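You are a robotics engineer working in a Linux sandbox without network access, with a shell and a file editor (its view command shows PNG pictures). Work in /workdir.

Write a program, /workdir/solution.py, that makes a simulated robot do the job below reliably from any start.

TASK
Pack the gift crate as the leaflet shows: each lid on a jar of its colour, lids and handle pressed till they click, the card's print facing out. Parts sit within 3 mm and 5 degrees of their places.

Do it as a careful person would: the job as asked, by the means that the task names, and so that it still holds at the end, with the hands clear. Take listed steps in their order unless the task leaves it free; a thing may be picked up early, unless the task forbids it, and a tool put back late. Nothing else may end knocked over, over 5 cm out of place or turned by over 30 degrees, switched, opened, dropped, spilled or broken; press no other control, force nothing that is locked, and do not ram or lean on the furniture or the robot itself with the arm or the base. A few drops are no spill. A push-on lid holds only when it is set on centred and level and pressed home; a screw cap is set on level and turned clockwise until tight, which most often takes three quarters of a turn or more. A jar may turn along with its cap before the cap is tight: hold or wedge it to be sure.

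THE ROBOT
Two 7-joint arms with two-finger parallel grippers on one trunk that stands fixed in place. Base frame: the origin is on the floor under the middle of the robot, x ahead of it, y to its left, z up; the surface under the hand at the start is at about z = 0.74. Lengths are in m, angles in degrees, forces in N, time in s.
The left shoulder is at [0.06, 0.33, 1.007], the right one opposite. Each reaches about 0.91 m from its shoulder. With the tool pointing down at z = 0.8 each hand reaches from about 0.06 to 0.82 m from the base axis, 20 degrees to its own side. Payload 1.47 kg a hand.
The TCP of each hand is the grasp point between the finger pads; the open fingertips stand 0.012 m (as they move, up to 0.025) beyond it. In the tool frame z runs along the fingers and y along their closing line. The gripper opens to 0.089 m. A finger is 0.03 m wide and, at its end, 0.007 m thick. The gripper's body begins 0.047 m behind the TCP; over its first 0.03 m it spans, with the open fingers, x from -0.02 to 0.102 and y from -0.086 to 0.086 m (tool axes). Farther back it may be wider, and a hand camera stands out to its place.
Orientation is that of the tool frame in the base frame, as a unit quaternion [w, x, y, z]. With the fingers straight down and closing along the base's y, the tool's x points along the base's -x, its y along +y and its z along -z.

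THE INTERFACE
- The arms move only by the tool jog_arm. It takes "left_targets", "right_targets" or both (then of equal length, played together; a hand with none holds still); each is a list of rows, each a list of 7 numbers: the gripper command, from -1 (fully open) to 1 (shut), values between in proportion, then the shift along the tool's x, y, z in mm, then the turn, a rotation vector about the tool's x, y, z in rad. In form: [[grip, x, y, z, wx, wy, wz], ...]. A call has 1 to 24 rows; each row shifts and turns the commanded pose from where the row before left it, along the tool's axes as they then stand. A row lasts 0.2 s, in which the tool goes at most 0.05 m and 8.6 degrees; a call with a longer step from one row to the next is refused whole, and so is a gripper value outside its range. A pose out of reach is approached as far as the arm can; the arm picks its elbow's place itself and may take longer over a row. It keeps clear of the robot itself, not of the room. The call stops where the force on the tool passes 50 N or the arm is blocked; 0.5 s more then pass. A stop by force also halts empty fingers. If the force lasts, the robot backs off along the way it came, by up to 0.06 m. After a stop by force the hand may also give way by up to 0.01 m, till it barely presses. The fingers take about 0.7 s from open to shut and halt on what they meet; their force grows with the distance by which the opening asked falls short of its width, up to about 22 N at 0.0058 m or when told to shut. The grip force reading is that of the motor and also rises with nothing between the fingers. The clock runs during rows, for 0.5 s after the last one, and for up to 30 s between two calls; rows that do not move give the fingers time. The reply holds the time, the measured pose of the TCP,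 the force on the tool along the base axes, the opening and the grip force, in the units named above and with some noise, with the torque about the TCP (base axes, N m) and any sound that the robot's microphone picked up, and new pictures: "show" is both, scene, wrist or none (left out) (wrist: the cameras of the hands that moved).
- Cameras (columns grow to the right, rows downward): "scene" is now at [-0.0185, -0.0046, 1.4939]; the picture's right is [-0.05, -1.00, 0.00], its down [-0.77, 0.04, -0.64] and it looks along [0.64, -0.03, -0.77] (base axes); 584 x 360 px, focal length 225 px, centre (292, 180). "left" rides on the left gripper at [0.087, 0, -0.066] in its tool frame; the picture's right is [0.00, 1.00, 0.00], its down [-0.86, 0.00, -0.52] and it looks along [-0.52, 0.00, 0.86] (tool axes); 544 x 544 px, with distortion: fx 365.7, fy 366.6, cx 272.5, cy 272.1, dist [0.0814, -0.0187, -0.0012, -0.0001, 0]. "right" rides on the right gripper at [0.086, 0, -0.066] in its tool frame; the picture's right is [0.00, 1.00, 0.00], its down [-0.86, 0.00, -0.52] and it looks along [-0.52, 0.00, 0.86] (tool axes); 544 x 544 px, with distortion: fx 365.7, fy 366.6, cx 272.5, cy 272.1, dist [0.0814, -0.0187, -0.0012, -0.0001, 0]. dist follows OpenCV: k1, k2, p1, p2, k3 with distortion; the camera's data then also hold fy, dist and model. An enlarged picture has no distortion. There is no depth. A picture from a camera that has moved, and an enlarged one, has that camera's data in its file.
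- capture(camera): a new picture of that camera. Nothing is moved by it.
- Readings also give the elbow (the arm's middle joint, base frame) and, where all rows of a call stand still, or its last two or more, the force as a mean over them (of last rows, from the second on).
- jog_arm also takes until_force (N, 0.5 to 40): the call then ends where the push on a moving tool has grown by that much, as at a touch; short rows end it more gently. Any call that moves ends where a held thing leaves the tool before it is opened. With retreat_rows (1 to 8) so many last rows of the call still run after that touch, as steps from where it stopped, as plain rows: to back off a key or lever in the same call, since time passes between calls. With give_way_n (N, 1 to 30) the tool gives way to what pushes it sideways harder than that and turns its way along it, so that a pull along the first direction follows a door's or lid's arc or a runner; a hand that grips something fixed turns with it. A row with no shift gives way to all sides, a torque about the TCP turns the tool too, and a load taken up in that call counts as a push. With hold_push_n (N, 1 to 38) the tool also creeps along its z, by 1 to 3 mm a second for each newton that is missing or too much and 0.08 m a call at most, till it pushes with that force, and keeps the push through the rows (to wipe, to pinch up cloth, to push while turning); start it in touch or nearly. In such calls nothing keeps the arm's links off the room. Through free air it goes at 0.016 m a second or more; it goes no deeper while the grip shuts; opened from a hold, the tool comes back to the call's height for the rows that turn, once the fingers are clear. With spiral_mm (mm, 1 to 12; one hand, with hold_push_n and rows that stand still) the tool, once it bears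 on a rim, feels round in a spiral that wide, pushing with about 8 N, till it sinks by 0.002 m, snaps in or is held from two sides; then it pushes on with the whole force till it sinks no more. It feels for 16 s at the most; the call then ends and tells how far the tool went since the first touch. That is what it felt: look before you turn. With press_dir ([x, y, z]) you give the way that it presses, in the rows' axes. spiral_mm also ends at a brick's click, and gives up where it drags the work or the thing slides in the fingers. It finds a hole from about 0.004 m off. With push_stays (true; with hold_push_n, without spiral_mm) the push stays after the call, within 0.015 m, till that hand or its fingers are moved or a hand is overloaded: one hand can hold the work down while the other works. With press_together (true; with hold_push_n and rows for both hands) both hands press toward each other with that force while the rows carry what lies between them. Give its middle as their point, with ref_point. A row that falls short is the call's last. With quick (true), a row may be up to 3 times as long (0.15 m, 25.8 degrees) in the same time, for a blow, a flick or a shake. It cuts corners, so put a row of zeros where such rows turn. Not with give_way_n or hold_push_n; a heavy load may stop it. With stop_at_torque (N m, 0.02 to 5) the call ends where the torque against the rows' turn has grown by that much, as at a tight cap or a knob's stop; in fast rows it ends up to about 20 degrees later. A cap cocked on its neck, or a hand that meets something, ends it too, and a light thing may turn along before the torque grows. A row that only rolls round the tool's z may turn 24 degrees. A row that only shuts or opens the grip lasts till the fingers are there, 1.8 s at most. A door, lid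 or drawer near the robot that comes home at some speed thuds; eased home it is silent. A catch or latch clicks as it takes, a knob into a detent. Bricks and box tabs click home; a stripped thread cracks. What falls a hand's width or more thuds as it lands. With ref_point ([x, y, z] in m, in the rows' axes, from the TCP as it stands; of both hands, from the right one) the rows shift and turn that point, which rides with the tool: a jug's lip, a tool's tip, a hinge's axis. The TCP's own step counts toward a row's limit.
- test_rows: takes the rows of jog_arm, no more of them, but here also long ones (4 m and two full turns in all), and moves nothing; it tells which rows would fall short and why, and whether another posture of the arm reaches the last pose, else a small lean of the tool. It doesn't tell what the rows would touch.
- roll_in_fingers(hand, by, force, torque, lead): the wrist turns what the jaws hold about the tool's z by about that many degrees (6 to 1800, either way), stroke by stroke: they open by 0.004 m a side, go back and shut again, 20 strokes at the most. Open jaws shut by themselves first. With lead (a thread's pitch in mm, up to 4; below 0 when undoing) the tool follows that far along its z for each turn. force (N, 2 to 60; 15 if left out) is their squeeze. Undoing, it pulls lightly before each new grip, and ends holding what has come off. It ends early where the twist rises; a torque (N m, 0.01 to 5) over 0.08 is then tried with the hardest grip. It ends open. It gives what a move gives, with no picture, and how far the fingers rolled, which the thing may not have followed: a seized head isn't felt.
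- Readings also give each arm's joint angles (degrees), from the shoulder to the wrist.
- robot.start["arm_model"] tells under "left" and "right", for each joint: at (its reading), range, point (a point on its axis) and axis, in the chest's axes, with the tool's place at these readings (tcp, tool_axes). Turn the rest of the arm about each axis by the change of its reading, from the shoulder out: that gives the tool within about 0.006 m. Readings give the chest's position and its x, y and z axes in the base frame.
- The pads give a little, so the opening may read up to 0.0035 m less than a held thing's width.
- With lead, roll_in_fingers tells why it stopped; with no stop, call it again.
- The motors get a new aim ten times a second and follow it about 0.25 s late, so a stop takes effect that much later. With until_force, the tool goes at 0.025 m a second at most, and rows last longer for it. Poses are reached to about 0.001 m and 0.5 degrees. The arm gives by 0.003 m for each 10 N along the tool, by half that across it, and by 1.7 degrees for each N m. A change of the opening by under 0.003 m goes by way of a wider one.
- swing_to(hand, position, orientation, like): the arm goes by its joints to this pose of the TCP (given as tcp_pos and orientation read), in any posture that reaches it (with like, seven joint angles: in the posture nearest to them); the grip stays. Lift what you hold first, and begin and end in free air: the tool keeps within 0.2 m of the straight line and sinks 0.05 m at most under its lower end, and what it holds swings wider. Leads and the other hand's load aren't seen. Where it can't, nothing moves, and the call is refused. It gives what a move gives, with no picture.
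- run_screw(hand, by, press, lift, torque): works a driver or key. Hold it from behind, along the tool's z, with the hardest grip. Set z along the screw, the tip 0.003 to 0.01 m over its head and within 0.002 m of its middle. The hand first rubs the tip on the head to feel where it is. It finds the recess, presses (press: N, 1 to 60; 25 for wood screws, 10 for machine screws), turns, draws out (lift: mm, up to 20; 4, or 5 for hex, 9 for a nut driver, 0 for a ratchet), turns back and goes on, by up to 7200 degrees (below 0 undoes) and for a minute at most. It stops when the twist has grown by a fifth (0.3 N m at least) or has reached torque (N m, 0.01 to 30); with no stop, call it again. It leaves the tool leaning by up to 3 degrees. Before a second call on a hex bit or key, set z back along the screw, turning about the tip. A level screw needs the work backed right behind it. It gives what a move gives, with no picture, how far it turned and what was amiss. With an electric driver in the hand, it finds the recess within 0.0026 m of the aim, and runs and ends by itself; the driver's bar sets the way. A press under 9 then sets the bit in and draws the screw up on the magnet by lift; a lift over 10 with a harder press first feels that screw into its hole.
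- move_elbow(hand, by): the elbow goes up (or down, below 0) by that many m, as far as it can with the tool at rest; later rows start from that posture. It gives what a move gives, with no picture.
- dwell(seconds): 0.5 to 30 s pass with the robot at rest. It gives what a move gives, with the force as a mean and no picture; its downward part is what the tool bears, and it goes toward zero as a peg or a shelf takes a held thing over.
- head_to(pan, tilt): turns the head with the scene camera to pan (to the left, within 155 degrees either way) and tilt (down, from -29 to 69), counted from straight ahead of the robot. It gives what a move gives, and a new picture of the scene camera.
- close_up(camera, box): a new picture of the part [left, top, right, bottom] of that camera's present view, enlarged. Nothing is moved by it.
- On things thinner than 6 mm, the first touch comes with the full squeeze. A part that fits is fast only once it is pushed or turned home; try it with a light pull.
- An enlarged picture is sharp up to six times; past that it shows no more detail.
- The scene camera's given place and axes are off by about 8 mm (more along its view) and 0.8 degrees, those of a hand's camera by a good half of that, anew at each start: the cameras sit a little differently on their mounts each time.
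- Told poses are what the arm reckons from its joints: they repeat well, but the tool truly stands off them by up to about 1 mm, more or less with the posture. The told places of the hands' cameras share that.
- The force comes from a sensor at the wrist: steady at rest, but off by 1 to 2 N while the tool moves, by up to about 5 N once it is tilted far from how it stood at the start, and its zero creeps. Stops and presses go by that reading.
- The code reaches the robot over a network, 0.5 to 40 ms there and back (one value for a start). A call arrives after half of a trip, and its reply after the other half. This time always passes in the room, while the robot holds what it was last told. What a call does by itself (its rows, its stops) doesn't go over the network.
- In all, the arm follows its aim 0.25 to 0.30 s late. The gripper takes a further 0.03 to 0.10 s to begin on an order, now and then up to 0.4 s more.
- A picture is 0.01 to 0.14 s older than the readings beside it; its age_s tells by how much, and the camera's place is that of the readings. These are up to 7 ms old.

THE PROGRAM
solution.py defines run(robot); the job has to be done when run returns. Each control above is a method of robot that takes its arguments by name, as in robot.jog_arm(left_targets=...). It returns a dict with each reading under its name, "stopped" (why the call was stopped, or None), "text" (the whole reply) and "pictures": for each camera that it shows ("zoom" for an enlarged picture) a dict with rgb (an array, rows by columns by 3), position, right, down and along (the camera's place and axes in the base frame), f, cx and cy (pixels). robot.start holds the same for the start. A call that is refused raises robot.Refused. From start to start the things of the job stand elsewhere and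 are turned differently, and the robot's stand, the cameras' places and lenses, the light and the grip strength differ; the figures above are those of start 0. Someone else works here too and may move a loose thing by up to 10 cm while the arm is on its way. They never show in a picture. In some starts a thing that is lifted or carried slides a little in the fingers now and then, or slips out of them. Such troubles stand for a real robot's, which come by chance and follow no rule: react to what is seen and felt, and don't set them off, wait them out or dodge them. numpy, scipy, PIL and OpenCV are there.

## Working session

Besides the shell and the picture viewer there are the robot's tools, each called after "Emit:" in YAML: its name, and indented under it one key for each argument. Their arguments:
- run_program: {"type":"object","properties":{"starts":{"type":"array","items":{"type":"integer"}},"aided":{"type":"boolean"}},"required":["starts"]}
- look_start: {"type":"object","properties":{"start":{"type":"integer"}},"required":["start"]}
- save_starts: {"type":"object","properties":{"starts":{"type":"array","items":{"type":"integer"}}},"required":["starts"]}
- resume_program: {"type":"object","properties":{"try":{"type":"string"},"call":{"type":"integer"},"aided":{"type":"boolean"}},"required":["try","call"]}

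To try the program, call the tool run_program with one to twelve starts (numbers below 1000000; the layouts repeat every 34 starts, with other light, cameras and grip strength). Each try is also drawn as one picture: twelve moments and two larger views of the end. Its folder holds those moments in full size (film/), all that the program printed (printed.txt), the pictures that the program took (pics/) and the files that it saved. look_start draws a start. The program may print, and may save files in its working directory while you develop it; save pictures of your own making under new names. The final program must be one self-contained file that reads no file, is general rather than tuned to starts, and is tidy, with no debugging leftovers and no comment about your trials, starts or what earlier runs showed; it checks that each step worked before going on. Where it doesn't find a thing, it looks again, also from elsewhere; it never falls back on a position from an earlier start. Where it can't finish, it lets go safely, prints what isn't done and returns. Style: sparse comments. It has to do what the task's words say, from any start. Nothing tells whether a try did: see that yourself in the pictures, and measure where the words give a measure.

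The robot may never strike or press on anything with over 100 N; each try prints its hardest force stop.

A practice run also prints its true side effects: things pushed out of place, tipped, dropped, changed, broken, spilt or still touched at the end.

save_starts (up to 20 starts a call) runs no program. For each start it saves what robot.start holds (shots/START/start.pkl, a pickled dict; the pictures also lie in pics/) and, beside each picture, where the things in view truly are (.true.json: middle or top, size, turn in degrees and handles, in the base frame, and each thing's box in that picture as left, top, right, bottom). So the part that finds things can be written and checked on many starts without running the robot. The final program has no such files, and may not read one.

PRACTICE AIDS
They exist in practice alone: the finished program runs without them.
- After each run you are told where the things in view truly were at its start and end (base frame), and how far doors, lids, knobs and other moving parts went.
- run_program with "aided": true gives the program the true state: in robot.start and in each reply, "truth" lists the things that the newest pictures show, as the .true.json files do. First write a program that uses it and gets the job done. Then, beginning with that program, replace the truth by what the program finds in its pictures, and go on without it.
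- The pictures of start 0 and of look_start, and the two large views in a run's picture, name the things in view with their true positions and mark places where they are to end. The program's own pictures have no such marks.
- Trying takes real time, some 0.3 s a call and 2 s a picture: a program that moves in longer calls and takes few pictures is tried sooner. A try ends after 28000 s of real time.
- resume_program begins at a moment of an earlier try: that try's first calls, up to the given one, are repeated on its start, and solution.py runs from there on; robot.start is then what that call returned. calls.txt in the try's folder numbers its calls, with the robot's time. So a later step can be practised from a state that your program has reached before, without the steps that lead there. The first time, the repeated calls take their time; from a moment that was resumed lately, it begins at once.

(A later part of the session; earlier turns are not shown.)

```bash
cd /workdir/dev; cat p0_head.py p1_model.py p2_arm.py
```

```text
"""Packs the gift crate in the leaflet's order: dividers, jars, lids, handle, card."""
import copy
import itertools
from dataclasses import dataclass, replace
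from functools import cache, cached_property

import cv2
import numpy as np
from scipy.spatial.transform import Rotation


# ---------------------------------------------------------------- rigid motions

def frame(position=(0, 0, 0), rotation=None):
    T = np.eye(4)
    T[:3, 3] = position
    if rotation is not None:
        T[:3, :3] = rotation
    return T


def shift(x=0.0, y=0.0, z=0.0):
    return frame((x, y, z))


def turn(axis, degrees):
    c, s = np.cos(np.radians(degrees)), np.sin(np.radians(degrees))
    i, j = {"x": (1, 2), "y": (2, 0), "z": (0, 1)}[axis]
    T = np.eye(4)
    T[i, i], T[i, j], T[j, i], T[j, j] = c, -s, s, c
    return T


def twist(six):
    return frame(six[:3], cv2.Rodrigues(np.array(six[3:6], float))[0])


def inverse(T):
    return frame(-T[:3, :3].T @ T[:3, 3], T[:3, :3].T)


def apply(T, points):
    return np.asarray(points, float) @ T[:3, :3].T + T[:3, 3]


def rotvec(R):
    return Rotation.from_matrix(R[:3, :3]).as_rotvec()


def heading(T):
    return np.degrees(np.arctan2(T[1, 0], T[0, 0]))


def wrap(degrees):
    return (degrees + 180) % 360 - 180


def unit(v):
    return v / np.maximum(np.linalg.norm(v, axis=-1, keepdims=True), 1e-12)


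def apart(A, B):
    """Distance (m) and angle (degrees) between two poses."""
    return np.linalg.norm(A[:3, 3] - B[:3, 3]), np.degrees(np.linalg.norm(rotvec(A[:3, :3].T @ B[:3, :3])))


def span(half, step):
    n = int(round(half / step))
    return np.arange(-n, n + 1) * step


def freedom(shifts, turns):
    """How far a pose may be off: along its axes in mm, about them in degrees."""
    return np.r_[np.broadcast_to(shifts, 3) / 1000, np.radians(np.broadcast_to(turns, 3))]


STANDING = freedom((10, 10, 0.1), (0.02, 0.02, 10))

# ---------------------------------------------------------------- solids

TABLE, TABLE_EDGE = 0.74, 0.25
TRAY_FLOOR = 0.004
DOWN = turn("y", 180)


@dataclass
class Solid:
    """A box, or a cylinder about its own z."""
    pose: np.ndarray
    half: np.ndarray
    round: bool = False

    def at(self, T):
        return Solid(T @ self.pose, self.half, self.round)

    @cached_property
    def bounds(self):
        size = np.abs(self.pose[:3, :3]) @ self.half
        return self.pose[:3, 3] - size, self.pose[:3, 3] + size

    def distance(self, points):
        q = np.abs((points - self.pose[:3, 3]) @ self.pose[:3, :3])
        if self.round:
            q = np.stack([np.hypot(q[..., 0], q[..., 1]), q[..., 2]], -1) - self.half[1:]
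        else:
            q = q - self.half
        return np.linalg.norm(np.maximum(q, 0), axis=-1) + np.minimum(q.max(-1), 0)

    def may_hide(self, eye, points):
        to, rays = self.pose[:3, 3] - eye, unit(points - eye)
        return (to @ to - (rays @ to).max() ** 2) < (np.linalg.norm(self.half) + 0.005) ** 2

    def hides(self, eye, points, grow=0.0):
        back = inverse(self.pose)
        o = apply(back, eye)
        d = apply(back, points) - o
        d = np.where(np.abs(d) < 1e-9, 1e-9, d)
        half = self.half + grow
        a, b = (-half - o) / d, (half - o) / d
        enter, leave = np.minimum(a, b).max(-1), np.maximum(a, b).min(-1)
        if self.round:
            dd = (d[..., :2] ** 2).sum(-1)
            mid = -(d[..., :2] @ o[:2]) / dd
            chord = mid ** 2 - (o[:2] @ o[:2] - half[0] ** 2) / dd
            root = np.sqrt(np.maximum(chord, 0))
            enter, leave = np.maximum(enter, mid - root), np.minimum(leave, mid + root)
        return (enter < leave) & (enter < 1) & (leave > 0)

    def skin(self, spacing):
        axes = [np.linspace(-h, h, int(np.ceil(2 * h / spacing)) + 1) for h in self.half]
        p = np.stack(np.meshgrid(*axes), -1).reshape(-1, 3)
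        p = p[(np.abs(p) > self.half - 1e-9).any(1)]
        if self.round:
            p[:, :2] = unit(p[:, :2]) * np.abs(p[:, :2]).max(1, keepdims=True)
        return apply(self.pose, p)

    def facets(self, spacing):
        """Points spread over the surface, and for each its outward normal times its area."""
        points, areas = [], []
        for normal in np.vstack([np.eye(3), -np.eye(3)]):
            counts = np.where(normal, 1, np.ceil(2 * self.half / spacing))
            grid = np.stack(np.meshgrid(*[(2 * np.arange(n) + 1) / n - 1 for n in counts]), -1).reshape(-1, 3)
            points.append((grid + normal) * self.half)
            areas += [4 * self.half.prod() * normal / self.half / len(grid)] * len(grid)
        p, a = np.vstack(points), np.array(areas)
        if self.round:
            p[:, :2] = unit(p[:, :2]) * np.abs(p[:, :2]).max(1, keepdims=True)
            a[:, :2] = unit(p[:, :2]) * np.linalg.norm(a[:, :2], axis=1, keepdims=True)
        return apply(self.pose, p), a @ self.pose[:3, :3].T


def block(x, y, z):
    """A box given by its extents in mm; a single number stands for plus and minus that."""
    ends = np.array([(-e, e) if np.isscalar(e) else sorted(e) for e in (x, y, z)]) / 1000
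    return Solid(frame(ends.mean(1)), (ends[:, 1] - ends[:, 0]) / 2)


def drum(radius, z):
    return Solid(block(radius, radius, z).pose, block(radius, radius, z).half, True)


def link(a, b, width, thickness):
    """A bar between two points (mm) of the tool's y-z plane."""
    a, b = np.array([0, *a]) / 1000, np.array([0, *b]) / 1000
    pose = frame((a + b) / 2) @ turn("x", np.degrees(np.arctan2(b[2] - a[2], b[1] - a[1])))
    return Solid(pose, np.array([width / 2000, np.linalg.norm(b - a) / 2, thickness / 2000]))


def fingertip(opening):
    """How far the fingertips stand beyond the TCP."""
    return np.sqrt(0.052 ** 2 - (opening / 2 - 0.010) ** 2) - 0.0268


def finger_solids(opening):
    w, tip = opening * 500, fingertip(opening) * 1000
    pivot = (w + 12, tip - 47)
    knuckle = (np.interp(w, (0, 22, 44), (48, 66, 81)), np.interp(w, (0, 22, 44), (-41, -50, -67)))
    one = [block(15, (w, w + 7), (tip - 40, tip)), block(8, (w + 7, w + 14), (tip - 42, tip - 8)),
           block(14, (w + 2, w + 20), (tip - 54, tip - 40)), link(pivot, (22, -52), 28, 12),
           link(pivot, knuckle, 16, 13), link(knuckle, (45, -82), 16, 14)]
    return one + [s.at(turn("z", 180)) for s in one]


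PALM = [block((-24, 30), 54, (-90, -47)), block((-36, 38), 56, (-150, -90)), drum(50, (-200, -150)),
        drum(68, (-310, -190)), block((-56, -30), 16, (-126, -78))]
CAMERA_MOUNT = [block(14, 14, 14).at(shift(0.092, 0, -0.083) @ turn("y", -31)),
                block(30, 7, 7).at(shift(0.060, 0, -0.104) @ turn("y", -31))]


def hand_solids(T, opening):
    return [s.at(T) for s in finger_solids(opening) + PALM + CAMERA_MOUNT]


@cache
def hand_points(*openings):
    fingers = [s.skin(0.005) for opening in openings for s in finger_solids(opening)]
    return np.vstack(fingers + [s.skin(0.014) for s in PALM + CAMERA_MOUNT])


def clearance(points, solids, limit=0.03):
    """Smallest distance from the points to the solids, counted up to limit."""
    points = points[points[:, 2] < max((s.bounds[1][2] for s in solids), default=0) + limit]
    low, high = points.min(0, initial=9) - limit, points.max(0, initial=-9) + limit
    best = limit
    for s in solids:
        a, b = s.bounds
        if (a < high).all() and (b > low).all():
            near = points[points[:, 2] < b[2] + limit]
            best = min(best, s.distance(near).min(initial=limit))
    return best

# ---------------------------------------------------------------- arms

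MAX_OPENING = 0.0888
STRETCH = (0.19, 0.646)
ROLL_LIMIT = 158
TOUCH, LIGHT_TOUCH = 4, 2.5
FELL_SHORT = "fell short"


class Trouble(Exception):
    """A step did not work; it may be tried again."""


class Lost(Trouble):
    """A part has to be looked for."""

    def __init__(self, part, why):
        super().__init__(f"the {part} {why}")
        self.part = part


def tool_pose(position, yaw, tilt=0.0):
    """Fingers down, turned about the vertical, then tilted about their closing line."""
    return frame(position) @ turn("z", yaw) @ DOWN @ turn("y", tilt)


def yaw_and_swing(T):
    q = Rotation.from_matrix((T @ DOWN)[:3, :3]).as_quat()
    yaw = np.degrees(2 * np.arctan2(q[2], q[3]))
    return yaw, rotvec(turn("z", -yaw) @ T @ DOWN)


def between(A, B, extra_turn=0, step=0.045):
    """Poses from A (left out) to B; whatever is upright in the hand at both ends stays so."""
    (ya, sa), (yb, sb) = yaw_and_swing(A), yaw_and_swing(B)
    spin = wrap(yb - ya) + extra_turn
    angle = np.hypot(spin, np.degrees(np.linalg.norm(sb - sa)))
    n = int(max(1, np.ceil(apart(A, B)[0] / step - 1e-6), np.ceil(angle / 7.5)))
    return [frame(A[:3, 3] + f * (B[:3, 3] - A[:3, 3])) @ turn("z", ya + f * spin)
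            @ twist([0, 0, 0, *(sa + f * (sb - sa))]) @ DOWN for f in np.arange(1, n + 1) / n]


class Arm:
    def __init__(self, robot, side, readings):
        self.robot, self.side, self.readings = robot, side, readings
        self.sign = 1 if side == "left" else -1
        self.shoulder = np.array(readings["chest position"]) + robot.start["arm_model"][side]["point"][0]
        self.rest = tool_pose((0.34, 0.60 * self.sign, 1.03), 130 * self.sign)
        self.camera = None
        self.aim = self.pose
        self.command = -1.0
        self.heard = ""
        self.load = self.grip = None
        self.barred = []

    @property
    def pose(self):
        w, x, y, z = self.readings[self.side + "_orientation"]
        return frame(self.readings[self.side + "_tcp_pos"], Rotation.from_quat([x, y, z, w]).as_matrix())

    @property
    def opening(self):
        return self.readings[self.side + "_width"]

    @property
    def load_pose(self):
        return self.pose @ inverse(self.grip.pose)

    @property
    def points(self):
        """The skin of the hand and of its load, in the tool's axes."""
        points = hand_points(round(self.opening, 3))
        return np.vstack([points, apply(inverse(self.grip.pose), self.load.shape.skin)]) if self.load else points

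    def posture(self, T):
        """Distance from shoulder to wrist, and the last joint's angle, with the elbow up."""
        x, y, z = (T[:3, 3] - 0.247 * T[:3, 2] - self.shoulder) @ T[:3, :3]
        return np.hypot(z, np.hypot(x, y) - 0.0757), self.sign * np.degrees(np.arctan2(y, x))

    def drawn_in(self, T):
        """The nearest pose at the same height that the arm can stretch to."""
        inward = unit((self.shoulder - T[:3, 3]) * [1, 1, 0])
        for _ in range(6):
            T = frame(inward * max(0, self.posture(T)[0] - STRETCH[1] + 0.001)) @ T
        return T

    def note(self, reply):
        self.readings.update({k: v for k, v in reply.items() if k != "pictures"})
        self.heard += str(reply.get("heard", ""))
        if self.load and (self.opening < 0.5 * self.grip.width or "left the tool" in str(reply.get("stopped"))):
            self.load.pose, self.aim = self.load_pose, self.pose
            lost, self.load = self.load, None
            raise Lost(lost, "slipped out of the fingers")
        return reply

    def follow(self, poses, **options):
        """Runs through the poses; returns why the arm stopped, if it did."""
        poses = [T for A, B in zip([self.aim] + poses, poses) for T in between(A, B, step=0.049)]
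        for i in range(0, len(poses), 24):
            rows = []
            for T in poses[i:i + 24]:
                step = inverse(self.aim) @ T
                rows.append([self.command, *(step[:3, 3] * 1000).tolist(), *rotvec(step).tolist()])
                self.aim = T
            reply = self.note(self.robot.jog_arm(**{self.side + "_targets": rows}, **options))
            miss = inverse(self.aim) @ self.pose
            if reply["stopped"] or np.greater(apart(self.aim, self.pose), (0.012, 5)).any():
                self.aim = self.pose
                return reply["stopped"] or FELL_SHORT
            self.aim = self.aim @ twist(0.5 * np.r_[miss[:3, 3], rotvec(miss)])
        return None

    def move(self, T, step=0.045, **options):
        return self.follow(between(self.aim, T, step=step), **options)

    def column(self, T, step):
        """Poses straight up or down to T, bent inward only where the arm is too short."""
        heights = self.aim[2, 3] - T[2, 3]
        base = T if heights > 0 else shift(z=-heights) @ self.aim
        return [self.drawn_in(shift(z=h) @ base) for h in np.linspace(heights, 0, int(abs(heights) / step) + 2)[1:]]

    def lower(self, T, force=TOUCH, step=0.004):
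        return self.follow(self.column(T, step), until_force=force)

    def lift(self, height, step=0.01):
        return self.follow(self.column(shift(z=height) @ self.aim, step))

    def feel_along(self, poses):
        """Goes through the poses, yielding to what it meets at its side; returns whether it was held up from below."""
        short = np.zeros(3)
        for T in poses:
            if self.move(frame(short) @ T, step=0.002, until_force=TOUCH):
                short = (self.pose - T)[:3, 3]
                if short[2] > 0.002:
                    return True
        return False

    def rub(self, way):
        """Moves by a level vector while pressing lightly down."""
        self.move(frame(way) @ self.aim, step=0.003, hold_push_n=3, press_dir=(-self.aim[2, :3]).tolist())
        self.aim = self.pose

    def move_over(self, T):
        if self.move(self.drawn_in(shift(z=max(0, self.aim[2, 3] - T[2, 3])) @ T)):
            self.barred.append(T)
            raise Trouble("the hand did not get to its pose")

    def settle(self, T, tolerance=0.0005):
        for _ in range(4):
            if np.less(apart(self.pose, T), (tolerance, 0.4)).all():
                return
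            if self.move(T, step=0.02):
                raise Trouble("the hand did not get to its pose")

    def swing(self, T):
        wrist = T[:3, 3] - 0.247 * T[:3, 2] - self.shoulder
        like = [-self.sign * np.degrees(np.arctan2(wrist[1], wrist[0])), 10, 0, 100, 0, 75, self.posture(T)[1]]
        x, y, z, w = Rotation.from_matrix(T[:3, :3]).as_quat().tolist()
        self.note(self.robot.swing_to(hand=self.side, position=T[:3, 3].tolist(), orientation=[w, x, y, z],
                                      like=[float(a) for a in like]))
        self.aim = self.pose

    def open_to(self, opening):
        before, self.command = self.command, float(np.clip(1 - 2 * opening / MAX_OPENING, -1, 1))
        if self.command != before:
            self.note(self.robot.jog_arm(**{self.side + "_targets": [[self.command, 0, 0, 0, 0, 0, 0]]}))
```

```bash
cd /workdir/dev; cat p3_view.py p4_shape.py p5_fit.py
```

```text
# ---------------------------------------------------------------- pictures

class Camera:
    """mount is its told pose in the tool's axes; error is how it truly sits from there."""

    def __init__(self, name, mount=None):
        self.name, self.mount = name, mount
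        self.play = freedom((4, 4, 8), 0.5) if mount is None else freedom((3, 3, 6), 0.35)
        self.error = np.zeros(6)
        self.white = None


def told_pose(picture):
    u, _, v = np.linalg.svd(np.array([picture["right"], picture["down"], picture["along"]]).T)
    return frame(picture["position"], u @ v)


def white_of(rgb):
    """The colour of the table and the wall: the commonest tint among the brighter pixels."""
    pixels = rgb[::4, ::4].reshape(-1, 3) + 1
    pixels = pixels[(pixels.min(1) > np.percentile(pixels.min(1), 60)) & (pixels.max(1) < 250)]
    tint = pixels / pixels.mean(1, keepdims=True)
    return np.median(tint[np.ptp(tint, axis=1) <= np.median(np.ptp(tint, axis=1)) + 0.1], axis=0)


class View:
    """One picture, with the robot's own parts that may stand in its way."""

    def __init__(self, camera, picture, body=(), tool=None):
        self.camera, self.body, self.tool = camera, list(body), tool
        self.told = told_pose(picture) if tool is None else tool @ camera.mount
        self.focal = float(picture["f"]), float(picture.get("fy", picture["f"]))
        self.centre = float(picture["cx"]), float(picture["cy"])
        self.lens = [float(k) for k in picture.get("dist", np.zeros(5))]
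        self.rgb = picture["rgb"].astype(np.float32)
        self.size = np.array(self.rgb.shape[1::-1], np.int32)
        if camera.white is None:
            camera.white = white_of(self.rgb)
        self.smooth = cv2.GaussianBlur(np.sqrt(self.rgb + 8) * 16, (0, 0), 0.7)

    @property
    def pose(self):
        return self.told @ twist(self.camera.error)

    @property
    def eye(self):
        return self.pose[:3, 3]

    def unhidden(self, T):
        """This view without the robot's parts, in other axes."""
        view = copy.copy(self)
        view.told, view.body = T @ self.told, []
        return view

    def project(self, points):
        back = inverse(self.pose).astype(points.dtype)
        x, y, z = np.moveaxis(points @ back[:3, :3].T + back[:3, 3], -1, 0)
        x, y = (np.clip(a / np.maximum(z, 1e-3), -1.4, 1.4) for a in (x, y))
        (k1, k2, p1, p2), (fx, fy), (cx, cy) = self.lens[:4], self.focal, self.centre
        r2 = x * x + y * y
        scale = 1 + r2 * (k1 + k2 * r2) + 2 * (p2 * x + p1 * y)
        return np.stack([(x * scale + p2 * r2) * fx + cx, (y * scale + p1 * r2) * fy + cy], -1)

    def pixels(self, points):
        uv = np.clip((self.project(points) + 0.5).astype(np.int32), 0, self.size - 1)
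        return uv[..., 0], uv[..., 1]

    def pixel_size(self, point):
        return np.linalg.norm(point - self.eye) / self.focal[0]

    def shows(self, points, solids=(), grow=0.001, anywhere=False):
        """Which points the solids leave in sight; with anywhere, the frame and the robot don't count."""
        uv, eye = self.project(points), self.eye
        seen = ((uv > 4) & (uv < self.size - 5)).all(-1) | anywhere
        for group, margin in (([] if anywhere else self.body, 0.002), (solids, grow)):
            for s in group:
                if seen.any() and s.may_hide(eye, points[seen]):
                    seen[seen] = ~s.hides(eye, points[seen], margin)
        return seen

    @cached_property
    def masks(self):
        balanced = cv2.GaussianBlur(self.rgb, (0, 0), 0.7) / self.camera.white.astype(np.float32)
        hue, saturation, value = np.moveaxis(cv2.cvtColor(balanced, cv2.COLOR_RGB2HSV), 2, 0)
        glare, shade = value > 1.2 * np.median(value), value < 0.6 * np.median(value)

        def within(low, high, least, most=1.0):
            return ((hue - low) % 360 < high - low) & (saturation > least) & (saturation <= most)

        return {"red": within(-20, np.where(shade, 22, 16), np.where(glare, 0.2, 0.45)),
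                "green": within(117, 168, np.where(glare, 0.16, 0.3)),
                "yellow": within(40, 66, np.where(glare, 0.25, 0.62)), "blue": within(185, 232, 0.42),
                "wood": within(26, 75, 0.3, 0.7), "sticks": within(14, 48, 0.3), "brown": within(-5, 33, np.where(glare, 0.1, 0.2)),
                "lettered": cv2.GaussianBlur(self.strokes, (0, 0), 6) > 0.25}

    @cached_property
    def strokes(self):
        """1 on fine dark lines, as of lettering, and 0 elsewhere."""
        grey = np.log(self.smooth[..., 1])
        fine, broad = (cv2.morphologyEx(grey, cv2.MORPH_BLACKHAT, np.ones((size, size))) for size in (5, 15))
        return ((fine > 0.025) & (fine > 0.4 * broad)).astype(np.float32)

    @cached_property
    def on_table(self):
        """The pixels that do not look past the table's near edge."""
        u, v = np.meshgrid(*[(np.arange(n) - c) / f for n, c, f in zip(self.size, self.centre, self.focal)])
        x, _, z = np.moveaxis(np.stack([u, v, np.ones_like(u)], -1) @ self.pose[:3, :3].T, -1, 0)
        return x * (self.eye[2] - TABLE) - z * (self.eye[0] - TABLE_EDGE) > 0

    def covered(self, solids):
        """The pixels that the solids take up."""
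        mask = np.zeros(self.rgb.shape[:2], np.uint8)
        for s in solids:
            points = s.skin(0.012)
            points = points[apply(inverse(self.pose), points)[:, 2] > 0.02]
            if len(points):
                cv2.fillConvexPoly(mask, cv2.convexHull(np.rint(self.project(points)).astype(np.int32)), 1)
        return cv2.dilate(mask, np.ones((3, 3))) > 0

    def read(self, image, points):
        u, v = self.pixels(points)
        return image[v, u]

    def coloured(self, colour, points):
        return self.read(self.masks[colour], points)

    def normals(self, points, tangents):
        return unit(self.project(points + 1e-4 * tangents) - self.project(points))[:, ::-1] * [1, -1]

    @cached_property
    def edges(self):
        """How much of an edge each pixel is, from 0 to 1, for eight directions."""
        gx, gy = (cv2.Sobel(self.smooth, -1, *d) / 8 for d in ((1, 0), (0, 1)))
        across = np.stack([np.linalg.norm(gx * np.cos(a) + gy * np.sin(a), axis=2)
                           for a in np.arange(8, dtype=np.float32) * np.float32(np.pi / 8)], -1)
        strength = np.maximum(across - np.roll(across, 4, -1), 0)
        return cv2.GaussianBlur(strength / (strength + 5), (0, 0), 0.8)

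    def nearest_edges(self, points, tangents, white, reach):
        """For each point of an outline: whether an edge (or a white line) runs near it, its pixel and its normal."""
        uv, n = self.project(points), self.normals(points, tangents)
        steps = span(reach + 2.5, 0.5)
        profile = 0
        for k in (-2, -1, 0, 1, 2):
            at = (uv[:, None] + steps[:, None] * n[:, None] + k * n[:, None, ::-1] * [1, -1]).astype(np.float32)
            profile = profile + cv2.remap(self.smooth, at[..., 0], at[..., 1], cv2.INTER_CUBIC) / 5
        slope, blue = np.linalg.norm(profile[:, 5:-3] - profile[:, 3:-5], axis=2), profile[..., 2]
        ridge = blue[:, 4:-4] - 0.5 * (blue[:, 8:] + blue[:, :-8]) - 0.25 * np.abs(blue[:, 8:] - blue[:, :-8])
        strength = np.where(white[:, None], ridge, slope)
        a, b, c, steps = strength[:, :-2], strength[:, 1:-1], strength[:, 2:], steps[5:-5]
        peaks = np.where((b >= a) & (b > c), b * np.exp(-0.5 * (steps / reach) ** 2), 0)
        best = np.arange(len(uv)), peaks.argmax(1)
        offset = steps[best[1]] + 0.25 * (a - c)[best] / np.minimum((a - 2 * b + c)[best], -1e-6)
        return peaks[best] > 2.5, uv + offset[:, None] * n, n


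# ---------------------------------------------------------------- the things of the job

def polyline(*corners, spacing=4.0, facing=(0, 0, 0)):
    """Rows of point, direction, facing and whiteness along lines between corners given in mm."""
    out = []
    for a, b in zip(np.array(corners[:-1], float), np.array(corners[1:], float)):
        length = np.linalg.norm(b - a)
        at = np.linspace(2, length - 2, int(round(length / spacing))) if length > 8 else length * np.array([0.4, 0.6])
        out += [np.r_[(a + s * (b - a) / length) / 1000, (b - a) / length, facing, 0] for s in at]
    return np.array(out)


def rectangle(x, y, z, spacing=4.0):
    (x0, x1), (y0, y1) = [(-e, e) if np.isscalar(e) else e for e in (x, y)]
    return polyline((x0, y0, z), (x1, y0, z), (x1, y1, z), (x0, y1, z), (x0, y0, z), spacing=spacing)


def circle(radius, z, facing=0, count=48, white=False):
    """facing: 1 for a line that shows on the side toward the eye, -1 on the other side."""
    a = np.arange(count) * 2 * np.pi / count
    out, along = np.c_[np.cos(a), np.sin(a), 0 * a], np.c_[-np.sin(a), np.cos(a), 0 * a]
    return np.c_[(out * radius + [0, 0, z]) / 1000, along, out * facing + [0, 0, 0.3 * (facing < 0)], 0 * a + white]


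def plate(half, thickness, height, bevel=0):
    """The edges of an upright plate."""
    x, y, top = half - bevel, thickness / 2, height - bevel
    lines = [polyline((-x, k * y, height), (x, k * y, height), spacing=5) for k in (1, -1)]
    lines += [polyline((-x, k * y, 0), (x, k * y, 0), spacing=5, facing=(0, k, 0)) for k in (1, -1)]
    lines += [polyline((j * half, k * y, top), (j * half, k * y, bevel), spacing=2.5) for j in (1, -1) for k in (1, -1)]
    return lines + [polyline((j * x, -y, height), (j * x, y, height)) for j in (1, -1)]


def slot(x, mouth, end):
    """The edges of a slot in a divider, on both its faces."""
    return [polyline((x - 2.3, y, mouth), (x - 2.3, y, end), (x + 2.3, y, end), (x + 2.3, y, mouth), spacing=1.5,
                     facing=(0, y / 4, 0)) for y in (2, -2)]


def moved(T, lines):
    return np.c_[apply(T, lines[:, :3]), lines[:, 3:6] @ T[:3, :3].T, lines[:, 6:9] @ T[:3, :3].T, lines[:, 9]]


def facing(lines, eye, least=0.15):
    return lines[~lines[:, 6:9].any(1) | ((unit(eye - lines[:, :3]) * lines[:, 6:9]).sum(1) > least)]


@dataclass(eq=False)
class Shape:
    """Origin in the middle of the underside, x along the length, z up."""
    name: str
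    solids: list
    lines: list
    marks: list = None      # lines that tell which way up it is
    opaque: list = None
    side: tuple = None      # radius and heights of a round part's wall
    paint: list = None      # rings that show its colour
    bare: list = None       # rings that do not

    def at(self, T):
        return [s.at(T) for s in self.solids]

    @cached_property
    def skin(self):
        return np.vstack([s.skin(0.008) for s in self.solids])

    @cached_property
    def middle(self):
        return (self.skin.min(0) + self.skin.max(0)) / 2

    @cached_property
    def flips(self):
        """No turn, and half turns about the three axes through the middle."""
        return [np.eye(4)] + [frame(self.middle) @ turn(axis, 180) @ frame(-self.middle) for axis in "xyz"]

    def visible(self, lines, T, view, others):
        lines = facing(np.vstack(lines), apply(inverse(T), view.eye))
        points = apply(T, lines[:, :3])
        own = [s.at(T) for s in self.opaque or self.solids]
        shown = view.shows(points, own, -0.0006, anywhere=True)
        return lines[shown & view.shows(points, others)], shown.sum()

    def outline(self, T, view, others=()):
        """The points, directions and whiteness, in the shape's axes, of the edges that the view can show."""
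        lines = list(self.lines)
        if self.side:
            (radius, low, high), (x, y, _) = self.side, apply(inverse(T), view.eye) * 1000
            for k in (1, -1) if np.hypot(x, y) > 2 * radius else ():
                a = np.arctan2(y, x) + k * np.arccos(radius / np.hypot(x, y))
                lines.append(polyline(*[(radius * np.cos(a), radius * np.sin(a), z) for z in (low, high)], spacing=3))
        lines = self.visible(lines, T, view, others)[0]
        return lines[:, :3], lines[:, 3:6], lines[:, 9] > 0


class Turned:
    """A shape in other axes."""
    side = None

    def __init__(self, shape, pose):
        self.shape, self.pose, self.solids = shape, pose, shape.at(pose)

    def outline(self, T, view, others=()):
        points, tangents, white = self.shape.outline(T @ self.pose, view, others)
        return apply(self.pose, points), tangents @ self.pose[:3, :3].T, white


BOTH = (1, -1)
LEANING = turn("y", -60)

CRATE = Shape(
    "crate",
    [block(100, 68, (0, 7)), block(46, (-77, -68), (0, 25))]
    + [s for k in BOTH for s in (block(100.5, (62 * k, 68.6 * k), (0, 48)), block((93.9 * k, 100.5 * k), 68, (0, 48)),
                                 block((100 * k, 113 * k), 16, (0, 47)))],
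    [rectangle(100.5, 68.6, 48), rectangle(93.9, 62.0, 48)])
TRAY = Shape(
    "tray",
    [block(140, 125, (0, 4))] + [s for k in BOTH for s in (block(140, (119 * k, 125 * k), (0, 12)),
                                                           block((134 * k, 140 * k), 125, (0, 12)))],
    [polyline(*ends, spacing=8) for k in BOTH for ends in (((-128, 125 * k, 11), (128, 125 * k, 11)),
                                                           ((140 * k, -113, 11), (140 * k, 113, 11)))])
LEAFLET = Shape(
    "leaflet",
    [block((0, 297), 210, (-30, 0)).at(LEANING), block((90, 150), 210, (0, 150)), block((45, 150), 210, (0, 75))],
    [moved(LEANING, rectangle((1, 297), 210, 0, spacing=10))])
WALL = Shape("wall", [block((190, 300), 1500, (0, 800))], [])
LONG = Shape("long divider", [block(93, 2, (0, 40))], plate(93, 4, 40, 2), marks=slot(32, 38, 20) + slot(-32, 38, 20))
SHORT = Shape("short divider", [block(61, 2, (0, 40))], plate(61, 4, 40, 2), marks=slot(0, 2, 20))
CARD = Shape("card", [block(40, 1.5, (0, 56))], plate(40, 3, 56))
HANDLE = Shape(
    "handle",
    [block(109, 9, (107, 119))] + [block((101.5 * k, 109.5 * k), 9, (0, 107)) for k in BOTH],
    [line for k in BOTH for line in (polyline((-108, 8.7 * k, 119), (108, 8.7 * k, 119), facing=(0, -k, 0.3)),
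                                     polyline((-108, 8.7 * k, 107), (108, 8.7 * k, 107), facing=(0, k, 0)),
                                     polyline((108.5 * k, -8, 119), (108.5 * k, 8, 119), spacing=1.5))]
    + [polyline((u * j, 8.9 * k, 102), (u * j, 8.9 * k, 25), spacing=6) for u in (101.5, 109.5) for j in BOTH for k in BOTH])
JAR = Shape(
    "jar", [drum(26, (0, 73)), drum(23.5, (73, 85))],
    [circle(26.3, 47.3, 1, 96, white=True), circle(26.3, 11.4, 1, 32, white=True), circle(26.3, 50, -1, 40)],
    opaque=[drum(26, (8, 49)), drum(20, (49, 80))], side=(26.3, 8, 70),
    paint=[circle(26, z, 1, 36) for z in (16, 26, 42)], bare=[circle(26, 60, 1, 36), circle(29, -3, 1, 36)])
STICKS = [circle(radius, 82, 0, 9) for radius in (5, 11)] + [circle(20, z, 1, 24) for z in (62, 74)]
LID = Shape(
    "lid", [drum(26.5, (0, 12))],
    [circle(25.5, 12, 1), circle(26.5, 0, 1), circle(26.5, 11, -1, 64), moved(turn("x", 180), circle(26.5, 0, -1)),
     circle(23.8, 0)],
    side=(26.5, 1, 11),
    paint=[circle(radius, 12, 0, radius) for radius in (7, 15, 23)], bare=[circle(33, 12, -1, 36), circle(33, 0, 1, 36)])
PADS = Shape("fingertips", [], [polyline(*ends, spacing=1.5) for k in BOTH for ends in (
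    ((12, 44.85 * k, 11.4), (-14, 44.85 * k, 11.4)), ((-15.6, 44.85 * k, 10), (-15.6, 44.85 * k, -17)),
    ((15, 51.9 * k, 12), (15, 51.9 * k, -4)), ((15, 44.4 * k, 10.3), (15, 52.9 * k, 10.3)))])

COLOURS = ("red", "green", "yellow")
ACROSS, UPSIDE_DOWN = turn("z", -90), LID.flips[1]
CLIPS = ([(LONG, shift(0.118, 0, 0.006) @ ACROSS), (SHORT, shift(0.081, 0, 0.006) @ ACROSS),
          (SHORT, shift(0.044, 0, 0.006) @ ACROSS)],
         [(HANDLE, shift(0, -0.088, 0.006)), (CARD, shift(0.122, 0.036, 0.006) @ ACROSS)])
TRAYS = [Shape("tray", TRAY.solids + clips, TRAY.lines) for clips in (
    [block(6, 4, (4, 18)).at(shift(x, y * k)) for x, y in ((0.118, 0.063), (0.081, 0.042), (0.044, 0.042)) for k in BOTH],
    [block((99 * k, 115 * k), (-102, -74), (4, 28)) for k in BOTH] + [block((116, 128), (y - 4, y + 4), (4, 21)) for y in (12, 60)])]


@dataclass(eq=False)
class Part:
    shape: Shape
    pose: np.ndarray
    colour: str = ""
    quality: float = 1.0
    blur: float = 0.01
    place: np.ndarray = None    # its pose in the crate's axes, once it is packed
    clipped: bool = False
    astray: bool = False        # it has fallen, and may lie in any way

    def __str__(self):
        return f"{self.colour} {self.shape.name}".strip()

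    @property
    def solids(self):
        return self.shape.at(self.pose)

    @property
    def middle(self):
        return apply(self.pose, self.shape.middle)

    @property
    def foot(self):
        return apply(self.pose, self.shape.skin)[:, 2].min()


# ---------------------------------------------------------------- fitting shapes to pictures

def search(shape, T, views, others=(), x=0.0, y=0.0, z=0.0, spins=(0.0,), axis="z"):
    """The pose near T whose outline lies best on edges, and how well (0 to 1)."""
    step = 1.5 * min(view.pixel_size(T[:3, 3]) for view in views)
    shifts = np.stack(np.meshgrid(span(x, step), span(y, step), span(z, 1.5 * step)), -1).reshape(-1, 3)
    moves = (shifts @ T[:3, :3].T).astype(np.float32)[:, None]
    outlines = [shape.outline(T, view, others) for view in views]
    best = 0.0, T
    for spin in spins:
        turned, total, count = T @ turn(axis, spin), 0.0, 0
        for view, (points, tangents, _) in zip(views, outlines):
            every = 1 + len(points) // 80
            points, tangents = apply(turned, points[::every]), tangents[::every] @ turned[:3, :3].T
            if len(points):
                nx, ny = view.normals(points, tangents).T
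                way = np.rint(np.arctan2(ny, nx) * 8 / np.pi).astype(int) % 8
                u, v = view.pixels(points.astype(np.float32) + moves)
                total, count = total + view.edges[v, u, way].sum(1), count + len(points)
        if count and total.max() / count > best[0]:
            best = total.max() / count, T @ frame(shifts[total.argmax()]) @ turn(axis, spin)
    return best[1], best[0]


@dataclass
class Matches:
    """Outline points of a shape and the edges found for them in one view."""
    view: View
    points: np.ndarray
    pixels: np.ndarray
    normals: np.ndarray
    sought: int

    def errors(self, T):
        return ((self.view.project(apply(T, self.points)) - self.pixels) * self.normals).sum(1)


def match(shape, T, view, others, reach):
    points, tangents, white = shape.outline(T, view, others)
    if not len(points):
        return Matches(view, points, np.zeros((0, 2)), np.zeros((0, 2)), 0)
    found, pixels, normals = view.nearest_edges(apply(T, points), tangents @ T[:3, :3].T, white, reach)
    return Matches(view, points[found], pixels[found], normals[found], len(points))


def solve(errors, p, scale=0.6):
    """Least squares that gives little weight to stray edges; the unknowns are counted in their freedoms."""
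    for _ in range(6):
        e, unknowns = errors(p), np.eye(len(p))
        J = np.array([errors(p + 1e-4 * d) - e for d in unknowns]) / 1e-4
        weighed = J / (1 + (e / scale) ** 2)
        p = p - np.linalg.solve(weighed @ J.T + unknowns, weighed @ e + p)
    return p


def fit(shape, T, views, others=(), free=STANDING, reaches=(3, 2, 1.5)):
    """The pose refined on the edges, the share of the outline that they bear out, and its number of points."""
    start, p = T, np.zeros(6)
    free = free * [1, 1, 1, 1, 1, not shape.side]
    for reach in reaches:
        matches = [match(shape, T, view, others, reach) for view in views]
        p = solve(lambda p: np.concatenate([m.errors(start @ twist(free * p)) for m in matches]), p, reach / 3)
        T = start @ twist(free * p)
    sought = sum(m.sought for m in matches)
    return T, sum((np.abs(m.errors(T)) < 1).sum() for m in matches) / max(sought, 1), sought


def sighting(shape, T, view, others=()):
    """The edges of a shape near T in a view whose camera is not yet calibrated."""
    T = fit(shape, T, [view], others, freedom(4, 1))[0]
    m = match(shape, T, view, others, 1.5)
    good = np.abs(m.errors(T)) < 1
    return Matches(view, m.points[good], m.pixels[good], m.normals[good], m.sought)


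def adjust(camera, pads, rims=(), crate=np.eye(4), free=STANDING):
    """Sets the camera's error from sightings of the fingertips and of the crate; returns the crate's pose."""
    def errors(p):
        camera.error = camera.play * p[:6]
        return np.concatenate([m.errors(np.eye(4)) for m in pads] + [0.4 * m.errors(crate @ twist(free * p[6:])) for m in rims])

    p = solve(errors, solve(errors, np.r_[camera.error / camera.play, np.zeros(6)], 100), 1)
    errors(p)
    return crate @ twist(free * p[6:])


def calibrate(camera, views, crate, others=()):
    """Finds how a hand's camera sits, from its open fingertips and the crate's rim; returns the crate's pose."""
    bare = [view.unhidden(inverse(view.tool)) for view in views]
    T, _ = search(PADS, np.eye(4), bare[:3], (), 0.014, 0.011, 0.018)
    pads = [sighting(PADS, T, view) for view in bare]
    adjust(camera, pads)
    rims = [sighting(CRATE, search(CRATE, crate, [view], others, 0.03, 0.03, 0, span(4, 1))[0], view, others) for view in views]
    rims = [m for m in rims if len(m.points) > max(60, 0.5 * m.sought)]
    if len(rims) < 2:
        raise Trouble("the crate does not show in the hand's camera")
    return adjust(camera, pads, rims, crate)
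```

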